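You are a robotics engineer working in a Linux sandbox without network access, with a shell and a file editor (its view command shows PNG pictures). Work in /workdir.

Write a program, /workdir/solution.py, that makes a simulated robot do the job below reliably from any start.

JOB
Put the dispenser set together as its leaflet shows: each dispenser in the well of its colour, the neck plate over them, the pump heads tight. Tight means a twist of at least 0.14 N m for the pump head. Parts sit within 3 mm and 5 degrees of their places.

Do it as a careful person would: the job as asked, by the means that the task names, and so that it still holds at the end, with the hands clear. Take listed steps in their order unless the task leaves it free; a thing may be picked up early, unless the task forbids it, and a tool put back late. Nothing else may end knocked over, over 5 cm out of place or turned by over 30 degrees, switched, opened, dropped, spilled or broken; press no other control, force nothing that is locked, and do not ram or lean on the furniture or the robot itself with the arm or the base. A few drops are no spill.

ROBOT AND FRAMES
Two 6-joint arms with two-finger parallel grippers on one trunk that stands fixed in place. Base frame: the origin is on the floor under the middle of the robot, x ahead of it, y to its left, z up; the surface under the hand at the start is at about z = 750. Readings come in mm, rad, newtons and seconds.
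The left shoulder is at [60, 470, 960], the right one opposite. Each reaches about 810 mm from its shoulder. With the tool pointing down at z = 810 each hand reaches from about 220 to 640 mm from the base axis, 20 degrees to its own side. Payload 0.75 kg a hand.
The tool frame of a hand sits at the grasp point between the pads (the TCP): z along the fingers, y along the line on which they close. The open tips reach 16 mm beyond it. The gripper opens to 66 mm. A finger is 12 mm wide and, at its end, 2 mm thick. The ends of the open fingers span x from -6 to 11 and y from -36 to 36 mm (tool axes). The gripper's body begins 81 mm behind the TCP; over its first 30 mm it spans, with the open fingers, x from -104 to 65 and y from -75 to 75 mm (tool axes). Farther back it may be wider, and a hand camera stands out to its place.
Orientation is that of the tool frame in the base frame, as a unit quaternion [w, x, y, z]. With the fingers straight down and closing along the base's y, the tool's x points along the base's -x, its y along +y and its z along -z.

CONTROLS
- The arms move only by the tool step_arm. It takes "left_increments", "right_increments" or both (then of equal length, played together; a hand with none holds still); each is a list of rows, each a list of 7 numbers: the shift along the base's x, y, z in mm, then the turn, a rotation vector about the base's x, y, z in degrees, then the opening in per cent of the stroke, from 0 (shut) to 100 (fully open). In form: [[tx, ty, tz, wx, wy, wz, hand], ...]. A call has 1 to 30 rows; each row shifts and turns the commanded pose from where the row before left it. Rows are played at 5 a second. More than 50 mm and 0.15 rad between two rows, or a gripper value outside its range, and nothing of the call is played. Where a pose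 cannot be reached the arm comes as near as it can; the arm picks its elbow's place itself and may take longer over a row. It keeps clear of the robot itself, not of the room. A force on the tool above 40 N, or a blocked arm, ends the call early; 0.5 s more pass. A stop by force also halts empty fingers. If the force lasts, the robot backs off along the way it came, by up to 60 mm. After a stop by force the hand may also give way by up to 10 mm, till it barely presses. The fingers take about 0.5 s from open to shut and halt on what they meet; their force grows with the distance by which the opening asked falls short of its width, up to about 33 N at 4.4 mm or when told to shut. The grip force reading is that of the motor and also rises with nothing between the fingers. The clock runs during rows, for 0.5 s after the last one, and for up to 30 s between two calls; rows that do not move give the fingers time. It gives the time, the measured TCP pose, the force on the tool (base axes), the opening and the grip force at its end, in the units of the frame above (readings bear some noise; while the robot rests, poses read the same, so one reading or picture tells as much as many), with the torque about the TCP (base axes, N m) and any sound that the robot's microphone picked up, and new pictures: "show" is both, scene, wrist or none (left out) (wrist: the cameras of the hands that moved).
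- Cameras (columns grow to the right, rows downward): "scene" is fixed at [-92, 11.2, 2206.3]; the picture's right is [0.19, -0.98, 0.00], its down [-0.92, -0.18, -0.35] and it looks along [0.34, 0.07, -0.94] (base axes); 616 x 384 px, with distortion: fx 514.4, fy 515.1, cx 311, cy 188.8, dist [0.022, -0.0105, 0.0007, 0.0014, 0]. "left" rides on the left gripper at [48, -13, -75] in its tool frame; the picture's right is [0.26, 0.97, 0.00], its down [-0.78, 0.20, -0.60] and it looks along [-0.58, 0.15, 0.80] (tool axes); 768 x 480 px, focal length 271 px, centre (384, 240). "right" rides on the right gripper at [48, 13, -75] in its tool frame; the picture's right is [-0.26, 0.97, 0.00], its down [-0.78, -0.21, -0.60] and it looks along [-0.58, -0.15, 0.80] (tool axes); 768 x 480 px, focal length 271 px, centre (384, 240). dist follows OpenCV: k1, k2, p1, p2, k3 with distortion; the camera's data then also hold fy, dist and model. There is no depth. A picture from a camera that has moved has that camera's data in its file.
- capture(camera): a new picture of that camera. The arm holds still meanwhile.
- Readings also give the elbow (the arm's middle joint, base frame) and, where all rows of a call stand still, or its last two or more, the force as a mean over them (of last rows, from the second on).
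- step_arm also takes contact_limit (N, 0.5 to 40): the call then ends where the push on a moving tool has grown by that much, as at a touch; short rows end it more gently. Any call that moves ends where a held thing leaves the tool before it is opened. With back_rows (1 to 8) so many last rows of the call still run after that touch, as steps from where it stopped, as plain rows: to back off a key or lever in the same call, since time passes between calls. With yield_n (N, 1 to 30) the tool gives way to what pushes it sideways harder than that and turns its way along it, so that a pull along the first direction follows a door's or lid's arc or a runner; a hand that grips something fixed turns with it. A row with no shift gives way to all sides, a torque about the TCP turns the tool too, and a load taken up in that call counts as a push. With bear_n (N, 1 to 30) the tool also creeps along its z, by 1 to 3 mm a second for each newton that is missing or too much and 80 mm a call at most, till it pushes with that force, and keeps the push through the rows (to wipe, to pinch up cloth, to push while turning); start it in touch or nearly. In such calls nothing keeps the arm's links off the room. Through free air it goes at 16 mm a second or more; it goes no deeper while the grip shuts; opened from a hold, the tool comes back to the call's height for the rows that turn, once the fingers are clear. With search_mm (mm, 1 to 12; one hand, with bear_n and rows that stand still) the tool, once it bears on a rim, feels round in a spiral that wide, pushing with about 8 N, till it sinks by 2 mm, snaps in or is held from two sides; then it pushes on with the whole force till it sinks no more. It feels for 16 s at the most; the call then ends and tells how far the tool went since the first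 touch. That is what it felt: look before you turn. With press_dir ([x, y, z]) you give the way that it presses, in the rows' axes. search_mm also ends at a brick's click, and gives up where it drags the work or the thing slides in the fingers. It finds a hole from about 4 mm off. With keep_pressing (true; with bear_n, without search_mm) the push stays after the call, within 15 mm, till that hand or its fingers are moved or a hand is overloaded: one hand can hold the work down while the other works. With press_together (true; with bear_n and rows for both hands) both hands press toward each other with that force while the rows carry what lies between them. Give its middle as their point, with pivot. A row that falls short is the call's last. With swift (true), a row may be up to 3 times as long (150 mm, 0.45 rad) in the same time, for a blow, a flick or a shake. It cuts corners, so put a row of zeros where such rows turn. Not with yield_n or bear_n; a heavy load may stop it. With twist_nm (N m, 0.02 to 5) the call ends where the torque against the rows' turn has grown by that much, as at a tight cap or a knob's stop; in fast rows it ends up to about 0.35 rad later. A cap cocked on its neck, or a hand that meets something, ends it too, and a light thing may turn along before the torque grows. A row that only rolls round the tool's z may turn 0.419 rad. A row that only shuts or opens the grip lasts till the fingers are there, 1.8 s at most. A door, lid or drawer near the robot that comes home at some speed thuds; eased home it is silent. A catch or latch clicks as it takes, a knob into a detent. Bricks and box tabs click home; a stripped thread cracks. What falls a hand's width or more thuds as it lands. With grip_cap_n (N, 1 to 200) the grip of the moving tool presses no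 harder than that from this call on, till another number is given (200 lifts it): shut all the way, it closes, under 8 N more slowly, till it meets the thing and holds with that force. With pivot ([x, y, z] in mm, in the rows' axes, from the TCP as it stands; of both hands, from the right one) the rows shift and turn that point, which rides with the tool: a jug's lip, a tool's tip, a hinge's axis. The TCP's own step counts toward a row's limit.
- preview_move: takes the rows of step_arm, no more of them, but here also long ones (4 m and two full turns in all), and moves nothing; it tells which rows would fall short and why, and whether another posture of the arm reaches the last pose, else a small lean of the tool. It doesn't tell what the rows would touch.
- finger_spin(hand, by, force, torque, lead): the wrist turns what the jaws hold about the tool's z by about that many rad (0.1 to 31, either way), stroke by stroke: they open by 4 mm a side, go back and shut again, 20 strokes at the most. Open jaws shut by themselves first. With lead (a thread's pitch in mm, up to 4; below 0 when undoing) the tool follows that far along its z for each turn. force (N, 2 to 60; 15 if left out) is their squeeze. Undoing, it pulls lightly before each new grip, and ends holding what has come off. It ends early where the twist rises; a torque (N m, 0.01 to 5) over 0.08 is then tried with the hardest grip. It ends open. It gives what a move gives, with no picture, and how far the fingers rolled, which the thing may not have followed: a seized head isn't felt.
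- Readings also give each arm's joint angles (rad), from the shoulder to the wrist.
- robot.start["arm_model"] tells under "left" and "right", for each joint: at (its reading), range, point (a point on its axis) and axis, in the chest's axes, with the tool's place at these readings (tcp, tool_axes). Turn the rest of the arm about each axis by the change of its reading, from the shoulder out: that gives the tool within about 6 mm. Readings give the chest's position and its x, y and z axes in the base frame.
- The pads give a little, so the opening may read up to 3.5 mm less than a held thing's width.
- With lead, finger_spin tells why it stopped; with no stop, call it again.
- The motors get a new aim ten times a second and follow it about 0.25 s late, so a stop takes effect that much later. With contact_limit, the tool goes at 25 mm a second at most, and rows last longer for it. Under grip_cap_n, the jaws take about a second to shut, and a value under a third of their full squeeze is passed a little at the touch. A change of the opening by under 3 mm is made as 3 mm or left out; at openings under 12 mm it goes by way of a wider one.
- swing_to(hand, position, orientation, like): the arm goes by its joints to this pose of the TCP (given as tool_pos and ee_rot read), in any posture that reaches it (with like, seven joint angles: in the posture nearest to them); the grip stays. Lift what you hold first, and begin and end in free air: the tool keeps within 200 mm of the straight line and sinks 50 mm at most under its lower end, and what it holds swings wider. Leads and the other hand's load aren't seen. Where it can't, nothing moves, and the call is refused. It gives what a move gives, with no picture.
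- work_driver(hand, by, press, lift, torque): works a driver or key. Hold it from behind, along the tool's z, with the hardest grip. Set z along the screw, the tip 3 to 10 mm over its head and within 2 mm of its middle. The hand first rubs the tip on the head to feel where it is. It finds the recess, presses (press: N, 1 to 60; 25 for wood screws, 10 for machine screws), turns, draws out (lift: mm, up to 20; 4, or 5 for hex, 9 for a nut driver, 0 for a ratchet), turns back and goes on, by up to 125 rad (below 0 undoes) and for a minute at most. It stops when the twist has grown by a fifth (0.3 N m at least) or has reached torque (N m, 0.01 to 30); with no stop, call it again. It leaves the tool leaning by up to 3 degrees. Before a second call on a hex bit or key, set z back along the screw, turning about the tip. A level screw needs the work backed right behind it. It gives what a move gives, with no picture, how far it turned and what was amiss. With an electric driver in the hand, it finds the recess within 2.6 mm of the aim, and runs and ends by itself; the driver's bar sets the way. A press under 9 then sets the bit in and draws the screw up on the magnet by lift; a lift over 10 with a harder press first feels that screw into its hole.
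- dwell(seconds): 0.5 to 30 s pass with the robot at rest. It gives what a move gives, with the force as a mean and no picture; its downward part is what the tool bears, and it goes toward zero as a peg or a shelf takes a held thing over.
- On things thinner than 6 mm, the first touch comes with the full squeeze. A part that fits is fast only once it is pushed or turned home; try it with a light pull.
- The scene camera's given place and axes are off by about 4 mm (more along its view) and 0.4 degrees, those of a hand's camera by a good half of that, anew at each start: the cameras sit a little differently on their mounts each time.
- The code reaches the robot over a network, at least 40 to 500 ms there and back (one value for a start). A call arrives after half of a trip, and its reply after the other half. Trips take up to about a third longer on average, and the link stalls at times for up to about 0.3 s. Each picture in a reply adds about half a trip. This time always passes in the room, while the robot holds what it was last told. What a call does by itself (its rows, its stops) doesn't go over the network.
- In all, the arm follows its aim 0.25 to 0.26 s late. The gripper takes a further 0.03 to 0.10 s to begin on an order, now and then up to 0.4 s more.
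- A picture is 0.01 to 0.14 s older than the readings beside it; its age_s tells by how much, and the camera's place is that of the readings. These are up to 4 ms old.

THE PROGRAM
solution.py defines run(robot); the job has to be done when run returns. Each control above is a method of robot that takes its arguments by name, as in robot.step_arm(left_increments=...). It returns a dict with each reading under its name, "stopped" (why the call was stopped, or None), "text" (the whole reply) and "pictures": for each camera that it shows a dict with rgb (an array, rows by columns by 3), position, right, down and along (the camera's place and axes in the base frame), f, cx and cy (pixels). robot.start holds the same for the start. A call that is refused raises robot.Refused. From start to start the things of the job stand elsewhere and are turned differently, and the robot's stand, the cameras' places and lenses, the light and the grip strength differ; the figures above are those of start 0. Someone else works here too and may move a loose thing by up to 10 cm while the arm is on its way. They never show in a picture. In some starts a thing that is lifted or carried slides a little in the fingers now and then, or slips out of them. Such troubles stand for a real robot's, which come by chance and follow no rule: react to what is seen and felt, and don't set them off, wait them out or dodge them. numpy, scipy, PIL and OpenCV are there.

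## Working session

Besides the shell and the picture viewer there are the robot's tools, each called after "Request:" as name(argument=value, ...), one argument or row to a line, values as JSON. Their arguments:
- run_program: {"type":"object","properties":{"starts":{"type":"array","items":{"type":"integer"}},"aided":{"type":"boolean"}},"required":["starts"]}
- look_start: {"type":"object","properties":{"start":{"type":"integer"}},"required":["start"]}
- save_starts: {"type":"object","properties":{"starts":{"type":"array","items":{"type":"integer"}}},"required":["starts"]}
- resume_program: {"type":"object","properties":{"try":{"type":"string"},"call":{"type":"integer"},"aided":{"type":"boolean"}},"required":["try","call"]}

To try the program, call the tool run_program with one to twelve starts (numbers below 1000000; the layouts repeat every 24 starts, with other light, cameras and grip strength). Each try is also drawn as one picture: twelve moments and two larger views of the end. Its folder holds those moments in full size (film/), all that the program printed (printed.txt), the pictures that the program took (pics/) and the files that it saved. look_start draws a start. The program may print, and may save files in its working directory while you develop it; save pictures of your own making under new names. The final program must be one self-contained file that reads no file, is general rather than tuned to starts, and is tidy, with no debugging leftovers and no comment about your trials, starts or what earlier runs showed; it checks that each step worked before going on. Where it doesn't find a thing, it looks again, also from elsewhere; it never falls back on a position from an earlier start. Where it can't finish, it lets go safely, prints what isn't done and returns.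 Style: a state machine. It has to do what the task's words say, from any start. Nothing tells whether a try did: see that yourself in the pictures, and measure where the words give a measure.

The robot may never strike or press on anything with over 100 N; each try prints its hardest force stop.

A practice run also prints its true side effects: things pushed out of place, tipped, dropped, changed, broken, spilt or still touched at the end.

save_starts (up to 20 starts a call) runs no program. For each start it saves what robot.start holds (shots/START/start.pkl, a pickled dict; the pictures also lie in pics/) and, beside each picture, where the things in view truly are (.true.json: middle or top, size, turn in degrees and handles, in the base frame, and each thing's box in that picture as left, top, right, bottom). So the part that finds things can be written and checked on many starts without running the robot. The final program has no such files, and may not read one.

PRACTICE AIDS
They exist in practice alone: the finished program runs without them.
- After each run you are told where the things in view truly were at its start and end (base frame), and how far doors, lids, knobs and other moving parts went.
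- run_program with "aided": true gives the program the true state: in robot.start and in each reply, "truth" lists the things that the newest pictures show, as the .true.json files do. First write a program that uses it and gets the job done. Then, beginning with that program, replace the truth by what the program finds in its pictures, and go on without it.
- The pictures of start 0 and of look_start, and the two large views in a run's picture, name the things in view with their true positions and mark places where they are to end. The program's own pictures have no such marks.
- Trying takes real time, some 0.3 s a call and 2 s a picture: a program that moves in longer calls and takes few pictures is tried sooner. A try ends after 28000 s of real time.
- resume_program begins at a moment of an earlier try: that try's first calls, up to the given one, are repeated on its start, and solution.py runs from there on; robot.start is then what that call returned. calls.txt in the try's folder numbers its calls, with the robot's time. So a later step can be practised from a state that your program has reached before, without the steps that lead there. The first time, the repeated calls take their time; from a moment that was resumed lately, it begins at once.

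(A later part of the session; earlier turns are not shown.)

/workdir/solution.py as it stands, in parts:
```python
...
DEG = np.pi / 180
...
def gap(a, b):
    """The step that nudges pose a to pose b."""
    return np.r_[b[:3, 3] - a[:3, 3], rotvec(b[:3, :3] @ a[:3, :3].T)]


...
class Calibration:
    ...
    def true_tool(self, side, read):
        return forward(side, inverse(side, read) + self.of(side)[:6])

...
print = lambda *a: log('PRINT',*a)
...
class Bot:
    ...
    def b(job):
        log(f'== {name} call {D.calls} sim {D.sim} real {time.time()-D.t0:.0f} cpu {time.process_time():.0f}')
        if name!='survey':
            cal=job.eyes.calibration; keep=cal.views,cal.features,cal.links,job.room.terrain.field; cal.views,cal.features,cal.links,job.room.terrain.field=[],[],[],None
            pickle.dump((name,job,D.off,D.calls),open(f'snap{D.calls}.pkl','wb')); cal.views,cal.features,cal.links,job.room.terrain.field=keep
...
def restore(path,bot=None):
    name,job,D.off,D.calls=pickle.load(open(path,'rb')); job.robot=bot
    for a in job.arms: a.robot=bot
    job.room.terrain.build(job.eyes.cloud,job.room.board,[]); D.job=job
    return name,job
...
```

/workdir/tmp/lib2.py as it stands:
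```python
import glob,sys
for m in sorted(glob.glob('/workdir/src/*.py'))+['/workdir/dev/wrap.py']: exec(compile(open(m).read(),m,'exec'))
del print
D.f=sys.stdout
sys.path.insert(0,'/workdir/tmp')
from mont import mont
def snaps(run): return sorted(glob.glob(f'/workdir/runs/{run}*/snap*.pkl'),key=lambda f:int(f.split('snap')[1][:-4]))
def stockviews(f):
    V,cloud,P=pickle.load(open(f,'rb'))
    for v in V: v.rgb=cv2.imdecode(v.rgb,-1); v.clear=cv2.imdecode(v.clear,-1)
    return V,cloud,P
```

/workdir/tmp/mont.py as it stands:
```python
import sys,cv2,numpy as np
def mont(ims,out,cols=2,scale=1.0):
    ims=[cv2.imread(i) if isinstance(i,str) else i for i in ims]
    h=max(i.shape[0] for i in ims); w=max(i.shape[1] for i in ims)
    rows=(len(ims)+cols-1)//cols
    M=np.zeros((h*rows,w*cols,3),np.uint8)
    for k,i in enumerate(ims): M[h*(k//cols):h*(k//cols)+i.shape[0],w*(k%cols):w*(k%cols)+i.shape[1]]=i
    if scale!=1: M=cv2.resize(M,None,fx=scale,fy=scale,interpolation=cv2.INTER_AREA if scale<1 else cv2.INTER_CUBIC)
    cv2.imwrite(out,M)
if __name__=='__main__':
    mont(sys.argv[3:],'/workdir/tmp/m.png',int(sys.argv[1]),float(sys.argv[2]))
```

```bash
cd /workdir; awk '/== place call 632/,/== look_again call 708/' runs/023_start29/log.txt | cut -c1-150 | tail -n +6; awk '/== place call 779/,/== choose/' runs/023_start29/log.txt | cut -c1-150 | tail -14; awk '/== place call 882/,/== look/' runs/023_start29/log.txt | cut -c1-150 | tail -8;  tail -32 runs/023_start29/log.txt | grep -v '\^'| cut -c1-150; ls runs/023_start29/fits*
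```

```text
   glide r 4mm to [398.5  22.7 973.2] calls 1 left 2.8 dF [ 0.2 -2.4 -0.5] o28.1 #641
   glide r 13mm to [398.5  22.7 958.2] calls 1 left 2.9 dF [-0.2  4.  -0.2] o28.1 #642
   glide r 3mm to [398.5  22.7 958.2] calls 2 left 1.5 dF [ 2.7  6.8 -0.8] o28.1 #644
   fit measure_hold pump head n2 q0.69 d[ 2.3 -0.3  0.6][0.1 0.6 0.4] err[0.4 0.3 1. ] tilt 0.3/0 z937.0
   glide r 6mm to [396.   23.  951.5] calls 9 left 3.1 dF [ 0.6  3.  -2.3] o28.1 #656
   fit measure_hold pump head n2 q0.68 d[-0.5 -0.  -0.5][ 0.1 -0.4  0. ] err[ 0.2 -0.   0.5] tilt 1.1/1 z929.0
   glide r 4mm to [396.6  23.1 952.1] calls 6 left 0.9 dF [ 0.4 -3.5 -0.4] o28.1 #664
   fit measure_hold pump head n2 q0.67 d[-0.1  0.1  0.6][-0.   0.5  0.2] err[0.5 0.5 0.9] tilt 0.4/0 z933.0
   fit measure_hold pump head n2 q0.69 d[-0.1 -0.   0. ][-0.1  0.1  0.2] err[0.5 0.5 0.9] tilt 0.5/0 z933.0
   glide r 54mm to [396.6  23.  898.4] calls 7 left 0.9 dF [-2.4 -4.3  3.4] o27.9 #673
   fit measure_hold pump head n2 q0.70 d[-0.1  0.2 -0.6][-0.2 -0.8  0.5] err[-0.2 -0.2  0.7] tilt 1.5/1 z878.0
   glide r 2mm to [396.9  22.7 899.1] calls 9 left 4.7 dF [ 1.   3.8 -3.6] o27.9 #684
   fit measure_hold pump head n2 q0.69 d[-0.3 -0.1  0.1][-0.   0.3  0.1] err[-0.2 -0.5  0.3] tilt 1.0/1 z875.0
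   glide r 5mm to [397.1  22.8 898.9] calls 2 left 0.9 dF [ 1.2  1.2 -0.6] o27.9 #688
   glide r 15mm to [397.1  22.8 883.4] calls 9 left 5.4 dF [-2.  -3.4 20.4] o27.9 #699
  STOP 700 None time_s: 1164.3 | left_tool_pos: [463.2, 93.2, 1032.6] | left_ee_rot: [-0.209, -0.524, 0.82, -0.096] | left_contact_force: [2.7, -1.8, 
   glide r 50mm to [350.6  28.3 904.9] calls 4 left 3.2 dF [ 2.5  7.4 -3.7] o39.9 #704
   glide r 15mm to [351.6  27.1 917.1] calls 1 left 1.6 dF [-1.2 -4.6  0.2] o39.9 #705
   fit refit pump head n2 q0.48 d[-0.9 -0.3 -2.2][-7.3 -3.7  1.6] err[-0.8 -1.2 -9.8] tilt 8.7/9 z870.0
== look_again call 708 sim 1172.3 real 1115 cpu 83
   glide l 8mm to [401.4  22.1 959.8] calls 8 left 0.3 dF [-7.5  9.9 -4.9] o28.2 #807
   fit measure_hold pump head n2 q0.69 d[ 0.1 -0.7  0.7][ 0.2 -0.1 -0.6] err[-0.1  1.1 -0.2] tilt 1.6/2 z934.0
   fit measure_hold pump head n2 q0.67 d[ 0.1 -0.  -0.1][-0.1  0.4 -0.3] err[ 0.   1.1 -0.2] tilt 1.3/2 z934.0
   glide l 54mm to [401.1  22.9 906.2] calls 10 left 0.9 dF [-4.   5.   2.6] o28.2 #819
   fit measure_hold pump head n2 q0.68 d[-0.1  0.1 -1.7][ 0.1  1.9 -0. ] err[-0.   0.2 -1.1] tilt 0.5/2 z880.0
   glide l 2mm to [400.3  22.8 908. ] calls 9 left 2.0 dF [ 5.7 -6.6 -2.2] o28.2 #830
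   fit measure_hold pump head n2 q0.66 d[-0.2  0.1  0.3][ 0.1  0.5 -0.4] err[-0.4  0.8 -1.7] tilt 1.1/3 z881.0
   glide l 2mm to [400.3  22.8 907.7] calls 5 left 0.6 dF [-1.3  1.4 -0.4] o28.1 #837
   glide l 15mm to [400.3  22.8 892.2] calls 10 left 3.7 dF [-0.5 -0.4 18.8] o28.1 #849
   glide l 50mm to [390.8  20.8 929.3] calls 4 left 1.4 dF [-0.9  0.4 -4.8] o40.0 #854
   glide l 15mm to [391.7  20.1 943.5] calls 1 left 2.5 dF [ 0.8 -1.3 -0.1] o40.0 #855
   fit refit pump head n2 q0.68 d[ 2.  -0.6  5.6][-3.7 -4.6 -2.2] err[-0.4  0.3 -1.5] tilt 7.3/8 z870.0
   fit refit pump head n2 q0.69 d[-0.1 -0.   0.2][ 0.  -0.2 -0.1] err[-0.5  0.2 -1.2] tilt 7.4/8 z870.0
== choose call 858 sim 1471.3 real 1397 cpu 97
   glide l 2mm to [400.4  25.9 904.7] calls 1 left 0.5 dF [0.8 0.2 0.4] o27.9 #926
   fit measure_hold pump head n2 q0.66 d[ 0.5 -0.2  1.9][0.4 0.3 0.3] err[-0.8  0.2  0.1] tilt 1.3/1 z882.0
   glide l 2mm to [399.8  26.2 902.8] calls 6 left 0.9 dF [  9.3 -12.4   0.5] o27.9 #934
   glide l 15mm to [399.8  26.2 887.3] calls 9 left 7.3 dF [-5.7  6.4 19.3] o28.1 #945
   glide l 50mm to [398.2  29.5 927.8] calls 4 left 3.7 dF [-1.4  0.8 -8.1] o40.0 #950
   glide l 15mm to [401.7  28.1 942.9] calls 1 left 2.4 dF [ 1.5 -0.8  0.4] o40.0 #951
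   fit refit pump head n2 q0.46 d[ 1.8  1.  -1.4][-2.7 -8.2  5.9] err[ 0.5  1.5 -8.7] tilt 10.1/11 z871.0
== look_again call 954 sim 1613.4 real 1566 cpu 105
== look_again call 995 sim 1752.5 real 1657 cpu 111
   fit refit caddy n8 q0.57 d[ 0.1 -0.1 -1. ][-0.   0.6 -0.1] err[-0.3 -0.3  0.1] tilt 0.7/0 z779.0
   fit refit orange dispenser n8 q0.65 d[-0.7 -2.3  1.3][-1.9 -0.4 -2. ] err[-0.  -0.2  0.3] tilt 0.7/0 z822.0
   fit refit purple dispenser n8 q0.70 d[ 0.  -0.2  0.9][-0.5 -0.6 -2. ] err[-1.   0.4  0.5] tilt 0.3/0 z822.0
Traceback (most recent call last):
  File "solution.py", line 1949, in run
    D.job=Job(bot); D.job.run()
  File "solution.py", line 1696, in run
    state = getattr(self, state.name.lower())()
  File "solution.py", line 1879, in g
    r=f(self,*a,**k)
  File "solution.py", line 1833, in look_again
    self.eyes.take_stock(self.eyes.tour_board())
  File "solution.py", line 1879, in g
    r=f(self,*a,**k)
  File "solution.py", line 1379, in take_stock
    if not self.refit(part, views, freedom(4, 4)):
  File "solution.py", line 1366, in refit
    found = fit(twin, nearest(views, twin, others), others, play) > FAIR
  File "solution.py", line 1906, in fit
    g=gap(p0,part.pose); main=who!='refit' or (D.job.move and D.job.move.part.name==part.name and norm(D.job.move.part.place-part.place)<30)
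  File "solution.py", line 238, in place
    return self.pose[:3, 3]
TypeError: 'NoneType' object is not subscriptable

== END call 1038 sim 1890.7 real 1754 cpu 115
runs/023_start29/fits0.jpg
runs/023_start29/fits1.jpg
runs/023_start29/fits2.jpg
runs/023_start29/fits3.jpg
runs/023_start29/fits4.jpg
runs/023_start29/fits5.jpg
runs/023_start29/fits6.jpg
runs/023_start29/fits7.jpg
```

View /workdir/runs/023_start29/fits4.jpg

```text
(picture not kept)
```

```bash
cd /workdir; cat > tmp/y.py <<'E'
exec(open('tmp/lib2.py').read())
S=pickle.load(open('runs/023_start29/servo.pkl','rb')); job=restore(snaps('023')[0])[1]; cal=job.eyes.calibration
for c,side,aim,read,F,Tq,o,load,who in S:
    if 686<=c<=701 or 837<=c<=850 or 934<=c<=946: T=cal.true_tool(side,read); print(c,T[:3,3],T[:3,2]/DEG,'F',F,'lead',gap(read,aim)[:3],o)
a=cv2.imread('runs/023_start29/fits5.jpg'); b=cv2.imread('runs/023_start29/fits6.jpg'); cv2.imwrite('tmp/m.png',np.vstack([a[220:660],b[440:880]]))
E
python3 tmp/y.py; cat runs/014_start18/solution.py | tail -32; head -40 runs/014_start18/log.txt | cut -c1-200
```

```text
687 [397.5  22.4 897.9] [ 53.8  -4.3 -19.3] F [-0.1 -0.9 -2.7] lead [-0.8  4.3 19.9] 27.9
688 [397.6  22.3 898.4] [ 53.8  -4.2 -19.3] F [ 1.4  3.2 -3.7] lead [-1.2  4.6 20.1] 27.9
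691 [397.6  22.7 899. ] [ 53.8  -4.2 -19.2] F [-1.8 -4.1 -0.8] lead [-1.4  4.5 12. ] 27.9
692 [397.2  24.1 896.8] [ 54.   -4.  -18.8] F [-1.2 -4.4  1.5] lead [-1.4  3.3  1. ] 27.9
693 [396.9  24.5 891.8] [ 54.   -3.9 -18.8] F [-1.4  1.5  2. ] lead [-1.1  2.  -3.4] 27.9
694 [397.6  25.  891.5] [ 54.2  -3.6 -18.3] F [-0.1 -0.6  8.6] lead [-1.5  0.4 -8.9] 27.9
695 [397.7  25.1 891.4] [ 54.2  -3.8 -18.2] F [-1.5 -6.8  9.8] lead [ -1.9  -1.2 -14.5] 27.9
696 [397.7  25.2 891. ] [ 54.2  -3.9 -18.3] F [ 0.6  0.4 13.6] lead [ -2.2  -2.9 -19.7] 27.9
697 [397.7  25.2 890.5] [ 54.1  -3.8 -18.4] F [ 0.2 -1.8 15.3] lead [ -2.5  -4.5 -24.5] 28.1
698 [397.9  24.9 888.3] [ 53.9  -3.8 -19. ] F [ 0.9  3.2 16.3] lead [ -3.1  -5.9 -27.2] 28.1
699 [397.9  25.  888.3] [ 53.9  -3.8 -19. ] F [-0.6 -0.2 16.7] lead [ -2.8  -4.3 -22.3] 27.9
700 [397.6  25.1 888.3] [ 53.9  -3.7 -19. ] F [-0.6 -2.6  0.5] lead [0. 0. 0.] 39.9
701 [386.7  22.2 876.3] [ 54.3  -3.4 -17.8] F [1.8 5.9 6.1] lead [-0.8  3.5 16.3] 39.8
837 [400.1  23.2 907.5] [  8.9   2.1 -56.6] F [ 0.7 -0.8 -2.8] lead [ 6.3 -1.  14.7] 28.1
840 [401.8  21.3 904. ] [  9.3   1.4 -56.5] F [ 6.1 -9.2  0.1] lead [ 4.7  0.7 10.6] 28.1
841 [401.5  22.1 897.7] [  9.7   1.  -56.5] F [ 5.2 -6.4 -0.2] lead [4.  0.9 6.3] 28.1
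842 [401.8  23.  897.8] [  9.8   1.4 -56.4] F [ 2.  -1.8  0.5] lead [2.9 0.5 2.4] 28.1
843 [401.   23.7 898. ] [  9.6   1.6 -56.5] F [-2.9  4.4  0.1] lead [ 2.7 -0.4 -1.7] 28.1
844 [401.1  23.3 897.8] [  9.3   1.5 -56.5] F [-3.8  7.   4. ] lead [ 2.1 -0.7 -5.6] 28.1
845 [401.1  23.2 897.8] [  9.3   1.4 -56.5] F [-2.1  2.4  6.5] lead [ 1.6 -1.  -9.5] 28.1
846 [401.6  22.8 897.2] [  9.3   1.4 -56.5] F [-4.8  8.1  8.8] lead [  0.5  -1.  -12.8] 28.1
847 [401.9  22.6 897. ] [  9.4   1.5 -56.5] F [-3.7  5.1 12.1] lead [ -0.7  -0.7 -16.1] 28.1
848 [402.1  22.4 896.9] [  9.4   1.5 -56.5] F [-4.7  6.1 11.9] lead [ -2.   -0.4 -19.4] 28.1
849 [402.1  22.  895.3] [  9.3   1.5 -56.5] F [ 0.2 -1.2 16. ] lead [ -3.2   0.3 -21. ] 28.1
850 [398.2  23.3 879.9] [  8.4   2.9 -56.6] F [ 0.9 -1.1  1.9] lead [ 0.7 -1.1 -5.6] 40.0
934 [399.5  26.2 902. ] [  0.4  -3.  -57.2] F [ 4.6 -5.8 -1.5] lead [ 1.3 -2.7 14. ] 27.9
937 [398.4  26.2 896.5] [  0.4  -3.1 -57.2] F [ 7.3 -8.4 -0.7] lead [ 2.6 -2.6 12.1] 27.9
938 [400.   24.7 895.6] [  0.9  -3.8 -57.2] F [ 5.2 -5.8  4.4] lead [ 2.  -1.1  4.4] 27.9
939 [399.6  24.9 895.5] [  0.9  -3.8 -57.2] F [ 4.7 -6.1  8.5] lead [ 2.3 -0.3 -1.3] 27.9
940 [399.6  24.9 895.6] [  0.5  -3.7 -57.2] F [-4.3  5.8  4. ] lead [ 2.4  0.7 -7.2] 27.9
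941 [399.8  24.8 895.5] [  0.4  -3.8 -57.2] F [-3.8  5.9  8. ] lead [  2.3   1.7 -12.9] 27.9
942 [400.9  24.4 895. ] [  0.9  -3.7 -57.2] F [-2.9  2.7 13.9] lead [  1.2   3.1 -18.1] 27.9
943 [401.   24.2 894.5] [  0.9  -3.7 -57.2] F [-5.5  4.  18.2] lead [  0.4   4.6 -23. ] 27.9
944 [400.9  24.1 894.2] [  1.   -3.7 -57.2] F [ 0.7 -2.1 22.5] lead [ -0.4   6.1 -27.7] 28.1
945 [400.7  24.1 894.2] [  1.   -3.7 -57.2] F [-1.1  0.6 17.8] lead [  0.7   4.7 -22.7] 28.1
946 [398.   27.6 877.9] [ -0.2  -2.2 -57.3] F [ 0.  -0.7  5.3] lead [ 3.4  1.2 -6.4] 40.1
        if name: pickle.dump(v.__dict__,open(name+'.pkl','wb'))
        return v
    def rep(s,tag): log(tag,s.side[0],s.reply['time_s'],s.tool[:3,3],'lead',gap(s.read,s.aim)*[1,1,1,57,57,57],'F',s.force,'T',s.torque,'o',s.opening,s.reply[s.side+'_gripper_force'],s.reply.get('sound',''))
SURVEY=[(320,300,970,15,-10,-20),(240,30,1000,30,25,-25),(510,100,970,90,-25,-15),(390,20,970,0,-25,-20),(330,180,980,-15,-20,20),(510,100,970,-210,-25,-10),(510,260,1050,-165,-20,-15),(240,350,990,-120,-20,20),(350,370,1020,-60,15,-20),(500,320,1050,0,-20,-25)]
def mk(c,s):
    x,y,z,a,b,r=c; g=SIGN[s]; return pose([x,g*y,z],spin(2,g*a*DEG)@spin(1,-b*DEG)@spin(0,g*r*DEG)@DOWN)
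PARK=(280,440,1060,0,0,0)
def tr(v,*names):
    for t in v.truth:
        if any(n in t['name'] for n in names): log('   T',t['name'],t['centre'],t['yaw'],t['tilt'],{k:t[k] for k in t if k not in ('name','centre','size','yaw','tilt','foot_top_z')} or '')
def T_(a,name,near=None):
    c=[t for t in a.reply['truth'] if name in t['name']]
    return min(c,key=lambda t:0 if near is None else norm(np.array(t['centre'])-near))
def tl(a,*names,near=None):
    for n in names:
        try: t=T_(a,n,near)
        except ValueError: continue
        log('   T',t['name'],t['centre'],t['yaw'],t['tilt'],{k:t[k] for k in t if k not in ('name','centre','size','yaw','tilt','foot_top_z')} or '')
def setup(robot,n):
    cal=Calibration(); cal.errors=pickle.load(open(f'/workdir/tmp/err{n}.pkl','rb')); return [Arm(robot,s,cal) for s in SIDES]
def G(p,yaw,tilt=0): return pose(p,spin(2,yaw*DEG)@spin(1,-tilt*DEG)@DOWN)
def run(robot):
    L,R=setup(robot,18); N=np.array([398,-17,890.])
    def st(tag):
        p,c,b=T_(R,'pump',N),T_(R,'caddy'),T_(R,'shower'); log(tag,R.tool[:3,3].round(1),'Fz',R.force[2],'T',R.torque[2],'lag',round(gap(R.read,R.aim)[5]/DEG,1),'o',R.opening,'P',*p['centre'],p['yaw'],p['tilt'],'C',*c['centre'][:2],c['yaw'],'B',b['yaw'],{k:R.reply[k] for k in R.reply if 'soun' in k or 'hear' in k}); return c['yaw']
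    R.swing(G([395,-19,935],53)); T=G([395,-19,890],53); R.line(T); R.settle(T); st('pre'); R.grip(0,5); st('grip'); R.by(-Z*8,3); st('down')
    for k in range(6):
        for i in range(2 if k==0 else 4):
            R.by([0,0,0,0,0,-45*DEG])
            if abs(st('turn')+88)>15: return
        R.grip(66,4); st('open'); R.by([0,0,0,0,0,np.pi]); R.settle(G([395,-19,884],143),1.5,2); R.grip(0,5); st('grip')
        if abs(R.opening-29)>3: break
  settled 6 [ 0.76 -0.16 -0.21] [ 0.1  -0.01 -0.11]
pre [394.2 -18.8 890.2] Fz -1.3 T 0.03 lag 0.1 o 66.0 P 400.0 -14.0 871.0 143.0 10 C 398.0 -17.0 -88.0 B -178.0 {}
grip [395.4 -19.  890.4] Fz -0.2 T 0.0 lag 0.2 o 28.1 P 400.0 -12.0 872.0 137.0 9 C 398.0 -17.0 -88.0 B -178.0 {}
down [396.7 -18.5 887.6] Fz 1.3 T 0.0 lag 0.3 o 27.9 P 401.0 -12.0 869.0 137.0 8 C 398.0 -17.0 -88.0 B -178.0 {}
turn [394.2 -17.5 897. ] Fz -1.8 T 0.06 lag -0.5 o 27.9 P 402.0 -17.0 878.0 93.0 8 C 398.0 -17.0 -88.0 B -178.0 {}
turn [392.1 -13.9 898.6] Fz -1.7 T 0.02 lag -0.7 o 27.9 P 397.0 -21.0 880.0 48.0 8 C 398.0 -17.0 -88.0 B -178.0 {}
open [394.2 -15.2 898.3] Fz -0.2 T 0.0 lag -0.4 o 66.0 P 397.0 -20.0 872.0 47.0 12 C 398.0 -17.0 -88.0 B -178.0 {}
  settled 3 [ 0.12  0.41 -0.11] [-0.05 -0.11 -0.03]
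grip [395.  -19.2 883. ] Fz 0.7 T -0.01 lag 0.1 o 26.2 P 396.0 -21.0 872.0 46.0 12 C 398.0 -17.0 -88.0 B -178.0 {}
turn [394.9 -18.5 884.3] Fz 0.4 T 0.04 lag -0.3 o 26.2 P 393.0 -22.0 873.0 1.0 11 C 398.0 -17.0 -88.0 B -178.0 {}
turn [394.1 -18.4 884.4] Fz 1.8 T 0.05 lag -0.4 o 25.8 P 391.0 -20.0 873.0 -45.0 8 C 398.0 -17.0 -88.0 B -178.0 {}
turn [393.9 -18.7 882.2] Fz -0.4 T 0.02 lag -0.3 o 25.7 P 390.0 -19.0 872.0 -93.0 7 C 398.0 -17.0 -88.0 B -178.0 {}
turn [395.7 -16.6 880.8] Fz 3.2 T 0.02 lag -0.6 o 25.3 P 393.0 -15.0 870.0 -139.0 6 C 398.0 -17.0 -88.0 B -178.0 {}
open [394.4 -17.7 881.3] Fz 2.5 T 0.02 lag -0.2 o 65.5 P 395.0 -13.0 863.0 -139.0 0 C 398.0 -17.0 -88.0 B -178.0 {}
  settled 5 [ 0.32 -1.19 -1.51] [-0.41  0.24 -0.55]
grip [395.1 -18.  885.6] Fz 0.1 T -0.01 lag 0.1 o 28.4 P 389.0 -15.0 863.0 -131.0 0 C 393.0 -17.0 -80.0 B -169.0 {}
turn [394.4 -18.6 896.1] Fz -3.5 T 0.04 lag -0.4 o 28.4 P 392.0 -14.0 874.0 -175.0 1 C 393.0 -17.0 -80.0 B -171.0 {}
turn [392.9 -16.1 895.5] Fz -3.5 T 0.03 lag -0.8 o 28.4 P 394.0 -13.0 873.0 140.0 1 C 393.0 -17.0 -80.0 B -171.0 {}
turn [392.1 -14.8 896.7] Fz -3.7 T 0.03 lag -1.0 o 28.4 P 395.0 -15.0 874.0 95.0 2 C 393.0 -17.0 -80.0 B -170.0 {}
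turn [395.5 -14.1 891.6] Fz -1.6 T 0.06 lag -1.0 o 28.6 P 396.0 -18.0 869.0 49.0 2 C 393.0 -17.0 -80.0 B -170.0 {}
open [395.4 -14.  891.6] Fz 0.8 T -0.01 lag -0.9 o 65.5 P 396.0 -21.0 862.0 49.0 0 C 393.0 -17.0 -80.0 B -170.0 {}
  settled 0 [ 0.12 -1.09 -0.11] [-0.09  0.14  0.33]
grip [394.9 -18.  884.1] Fz -0.1 T -0.01 lag 0.0 o 28.4 P 396.0 -21.0 862.0 49.0 0 C 393.0 -17.0 -80.0 B -170.0 {}
turn [394.  -18.2 895.8] Fz -3.2 T 0.07 lag -0.3 o 28.4 P 393.0 -23.0 873.0 4.0 1 C 393.0 -17.0 -80.0 B -171.0 {}
turn [392.9 -16.5 896. ] Fz -3.7 T 0.07 lag -0.8 o 28.4 P 388.0 -20.0 873.0 -40.0 1 C 393.0 -17.0 -80.0 B -171.0 {}
turn [391.9 -14.7 896.6] Fz -5.7 T 0.06 lag -1.1 o 28.4 P 386.0 -16.0 874.0 -85.0 2 C 393.0 -17.0 -80.0 B -170.0 {}
turn [394.9 -14.6 888.1] Fz -1.7 T 0.08 lag -0.8 o 28.6 P 389.0 -12.0 865.0 -131.0 2 C 393.0 -17.0 -80.0 B -170.0 {}
open [394.  -17.7 886.9] Fz -1.5 T 0.03 lag -0.3 o 65.6 P 389.0 -15.0 860.0 -131.0 0 C 393.0 -17.0 -80.0 B -170.0 {}
  settled 1 [ 0.32 -0.49  0.09] [ 0.02  0.1  -0.03]
grip [394.9 -18.5 884. ] Fz 0.2 T -0.05 lag -0.1 o 28.2 P 389.0 -15.0 860.0 -131.0 0 C 393.0 -17.0 -80.0 B -170.0 {}
turn [394.3 -18.8 894.9] Fz -2.8 T -0.01 lag -0.3 o 28.2 P 392.0 -13.0 871.0 -176.0 1 C 393.0 -17.0 -80.0 B -171.0 {}
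turn [392.5 -17.6 895.2] Fz -3.9 T -0.01 lag -0.8 o 28.2 P 394.0 -14.0 871.0 139.0 1 C 393.0 -17.0 -80.0 B -171.0 {}
turn [391.3 -14.8 895.9] Fz -5.4 T 0.07 lag -1.3 o 28.2 P 395.0 -15.0 872.0 94.0 2 C 393.0 -17.0 -80.0 B -170.0 {}
turn [396.  -15.5 888.7] Fz -0.1 T 0.05 lag -0.8 o 28.7 P 397.0 -20.0 864.0 47.0 1 C 393.0 -17.0 -80.0 B -170.0 {}
open [394.8 -18.5 884.4] Fz 0.6 T 0.01 lag -0.1 o 65.6 P 396.0 -21.0 859.0 47.0 0 C 393.0 -17.0 -80.0 B -170.0 {}
  settled 0 [ 0.32 -0.69 -0.81] [-0.02  0.36  0.18]
grip [394.9 -18.5 884.8] Fz -0.4 T 0.04 lag 0.0 o 28.2 P 396.0 -21.0 859.0 47.0 0 C 393.0 -17.0 -80.0 B -170.0 {}
turn [394.3 -19.2 895.2] Fz -3.1 T 0.06 lag -0.2 o 28.1 P 392.0 -23.0 869.0 2.0 1 C 393.0 -17.0 -80.0 B -171.0 {}
turn [392.2 -17.5 895.9] Fz -5.4 T 0.04 lag -0.8 o 28.1 P 388.0 -21.0 870.0 -43.0 1 C 393.0 -17.0 -80.0 B -171.0 {}
turn [391.5 -15.5 895.9] Fz -0.6 T 0.05 lag -1.1 o 27.9 P 386.0 -16.0 870.0 -89.0 2 C 393.0 -17.0 -80.0 B -170.0 {}
```

View /workdir/tmp/m.png

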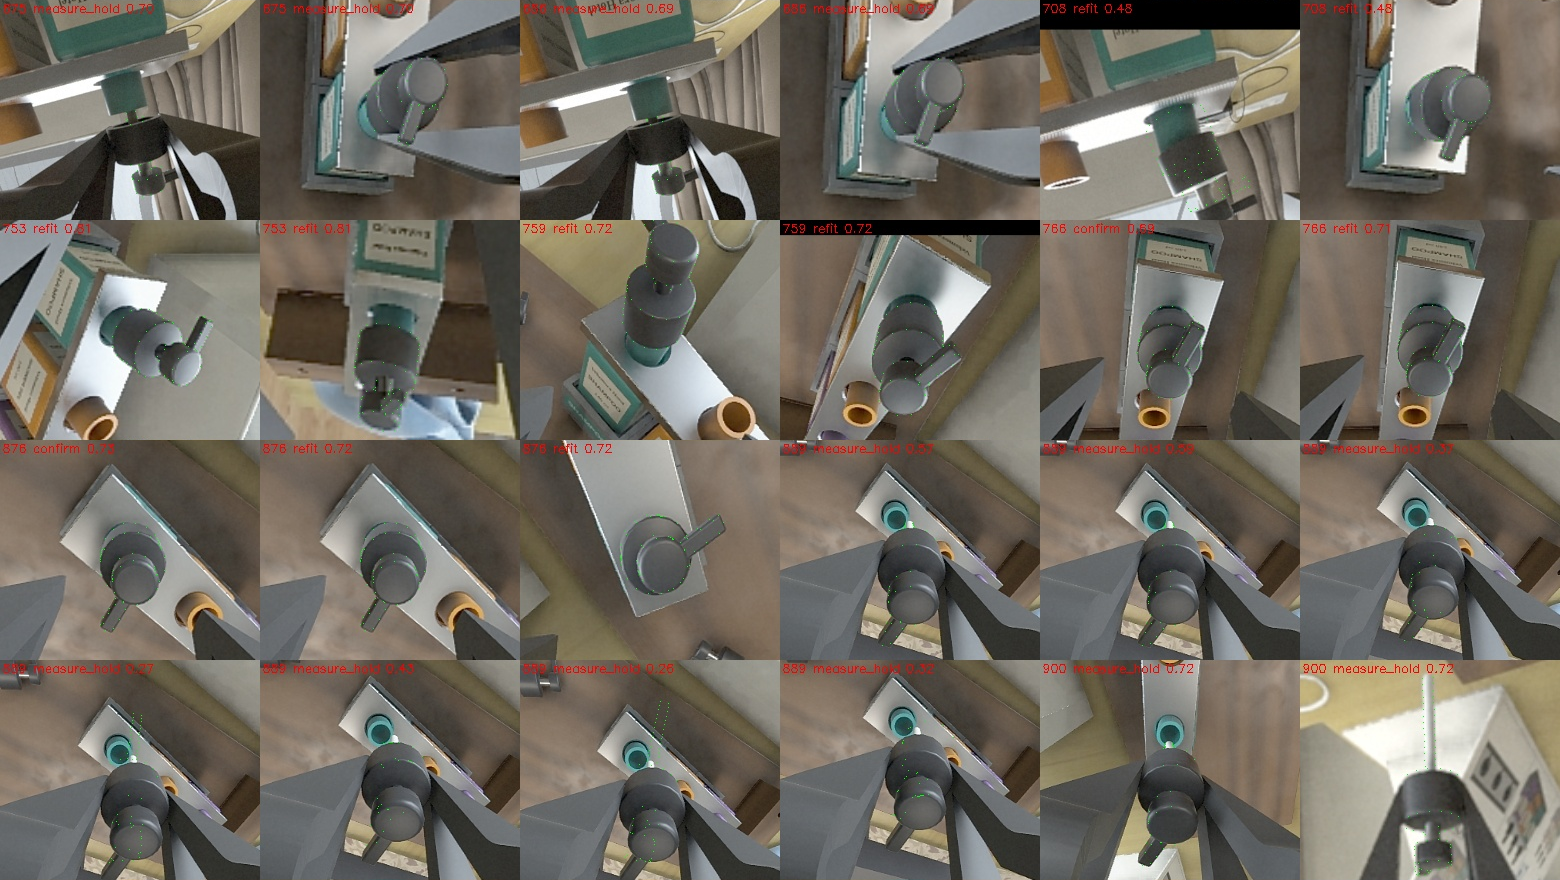

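```bash
cd /workdir && ls && wc -l src/*.py dev/*.py && cat mk.sh
```

```text
__pycache__
bak
dev
mk.sh
pics
runs
shots
solution.py
src
start0
tmp
   105 src/a_geom.py
    68 src/b_kin.py
   290 src/c_shapes.py
    78 src/d_view.py
   133 src/e_cal.py
    64 src/f_terrain.py
   125 src/g_find.py
    91 src/g_fit.py
    79 src/h_room.py
   214 src/i_arm.py
   206 src/j_eyes.py
   216 src/k_plan.py
   177 src/l_job.py
    31 dev/base.py
    46 dev/collect.py
    37 dev/kin0.py
    77 dev/rig0.py
   105 dev/wrap.py
  2142 total
#!/bin/sh
# dev build; "./mk.sh final" gives the plain program
cd /workdir
if [ "$1" = final ]; then cat src/*.py | grep -v '# DEV' > solution.py; else cat src/*.py dev/wrap.py "$@" > solution.py; fi
python3 -m py_compile solution.py
```

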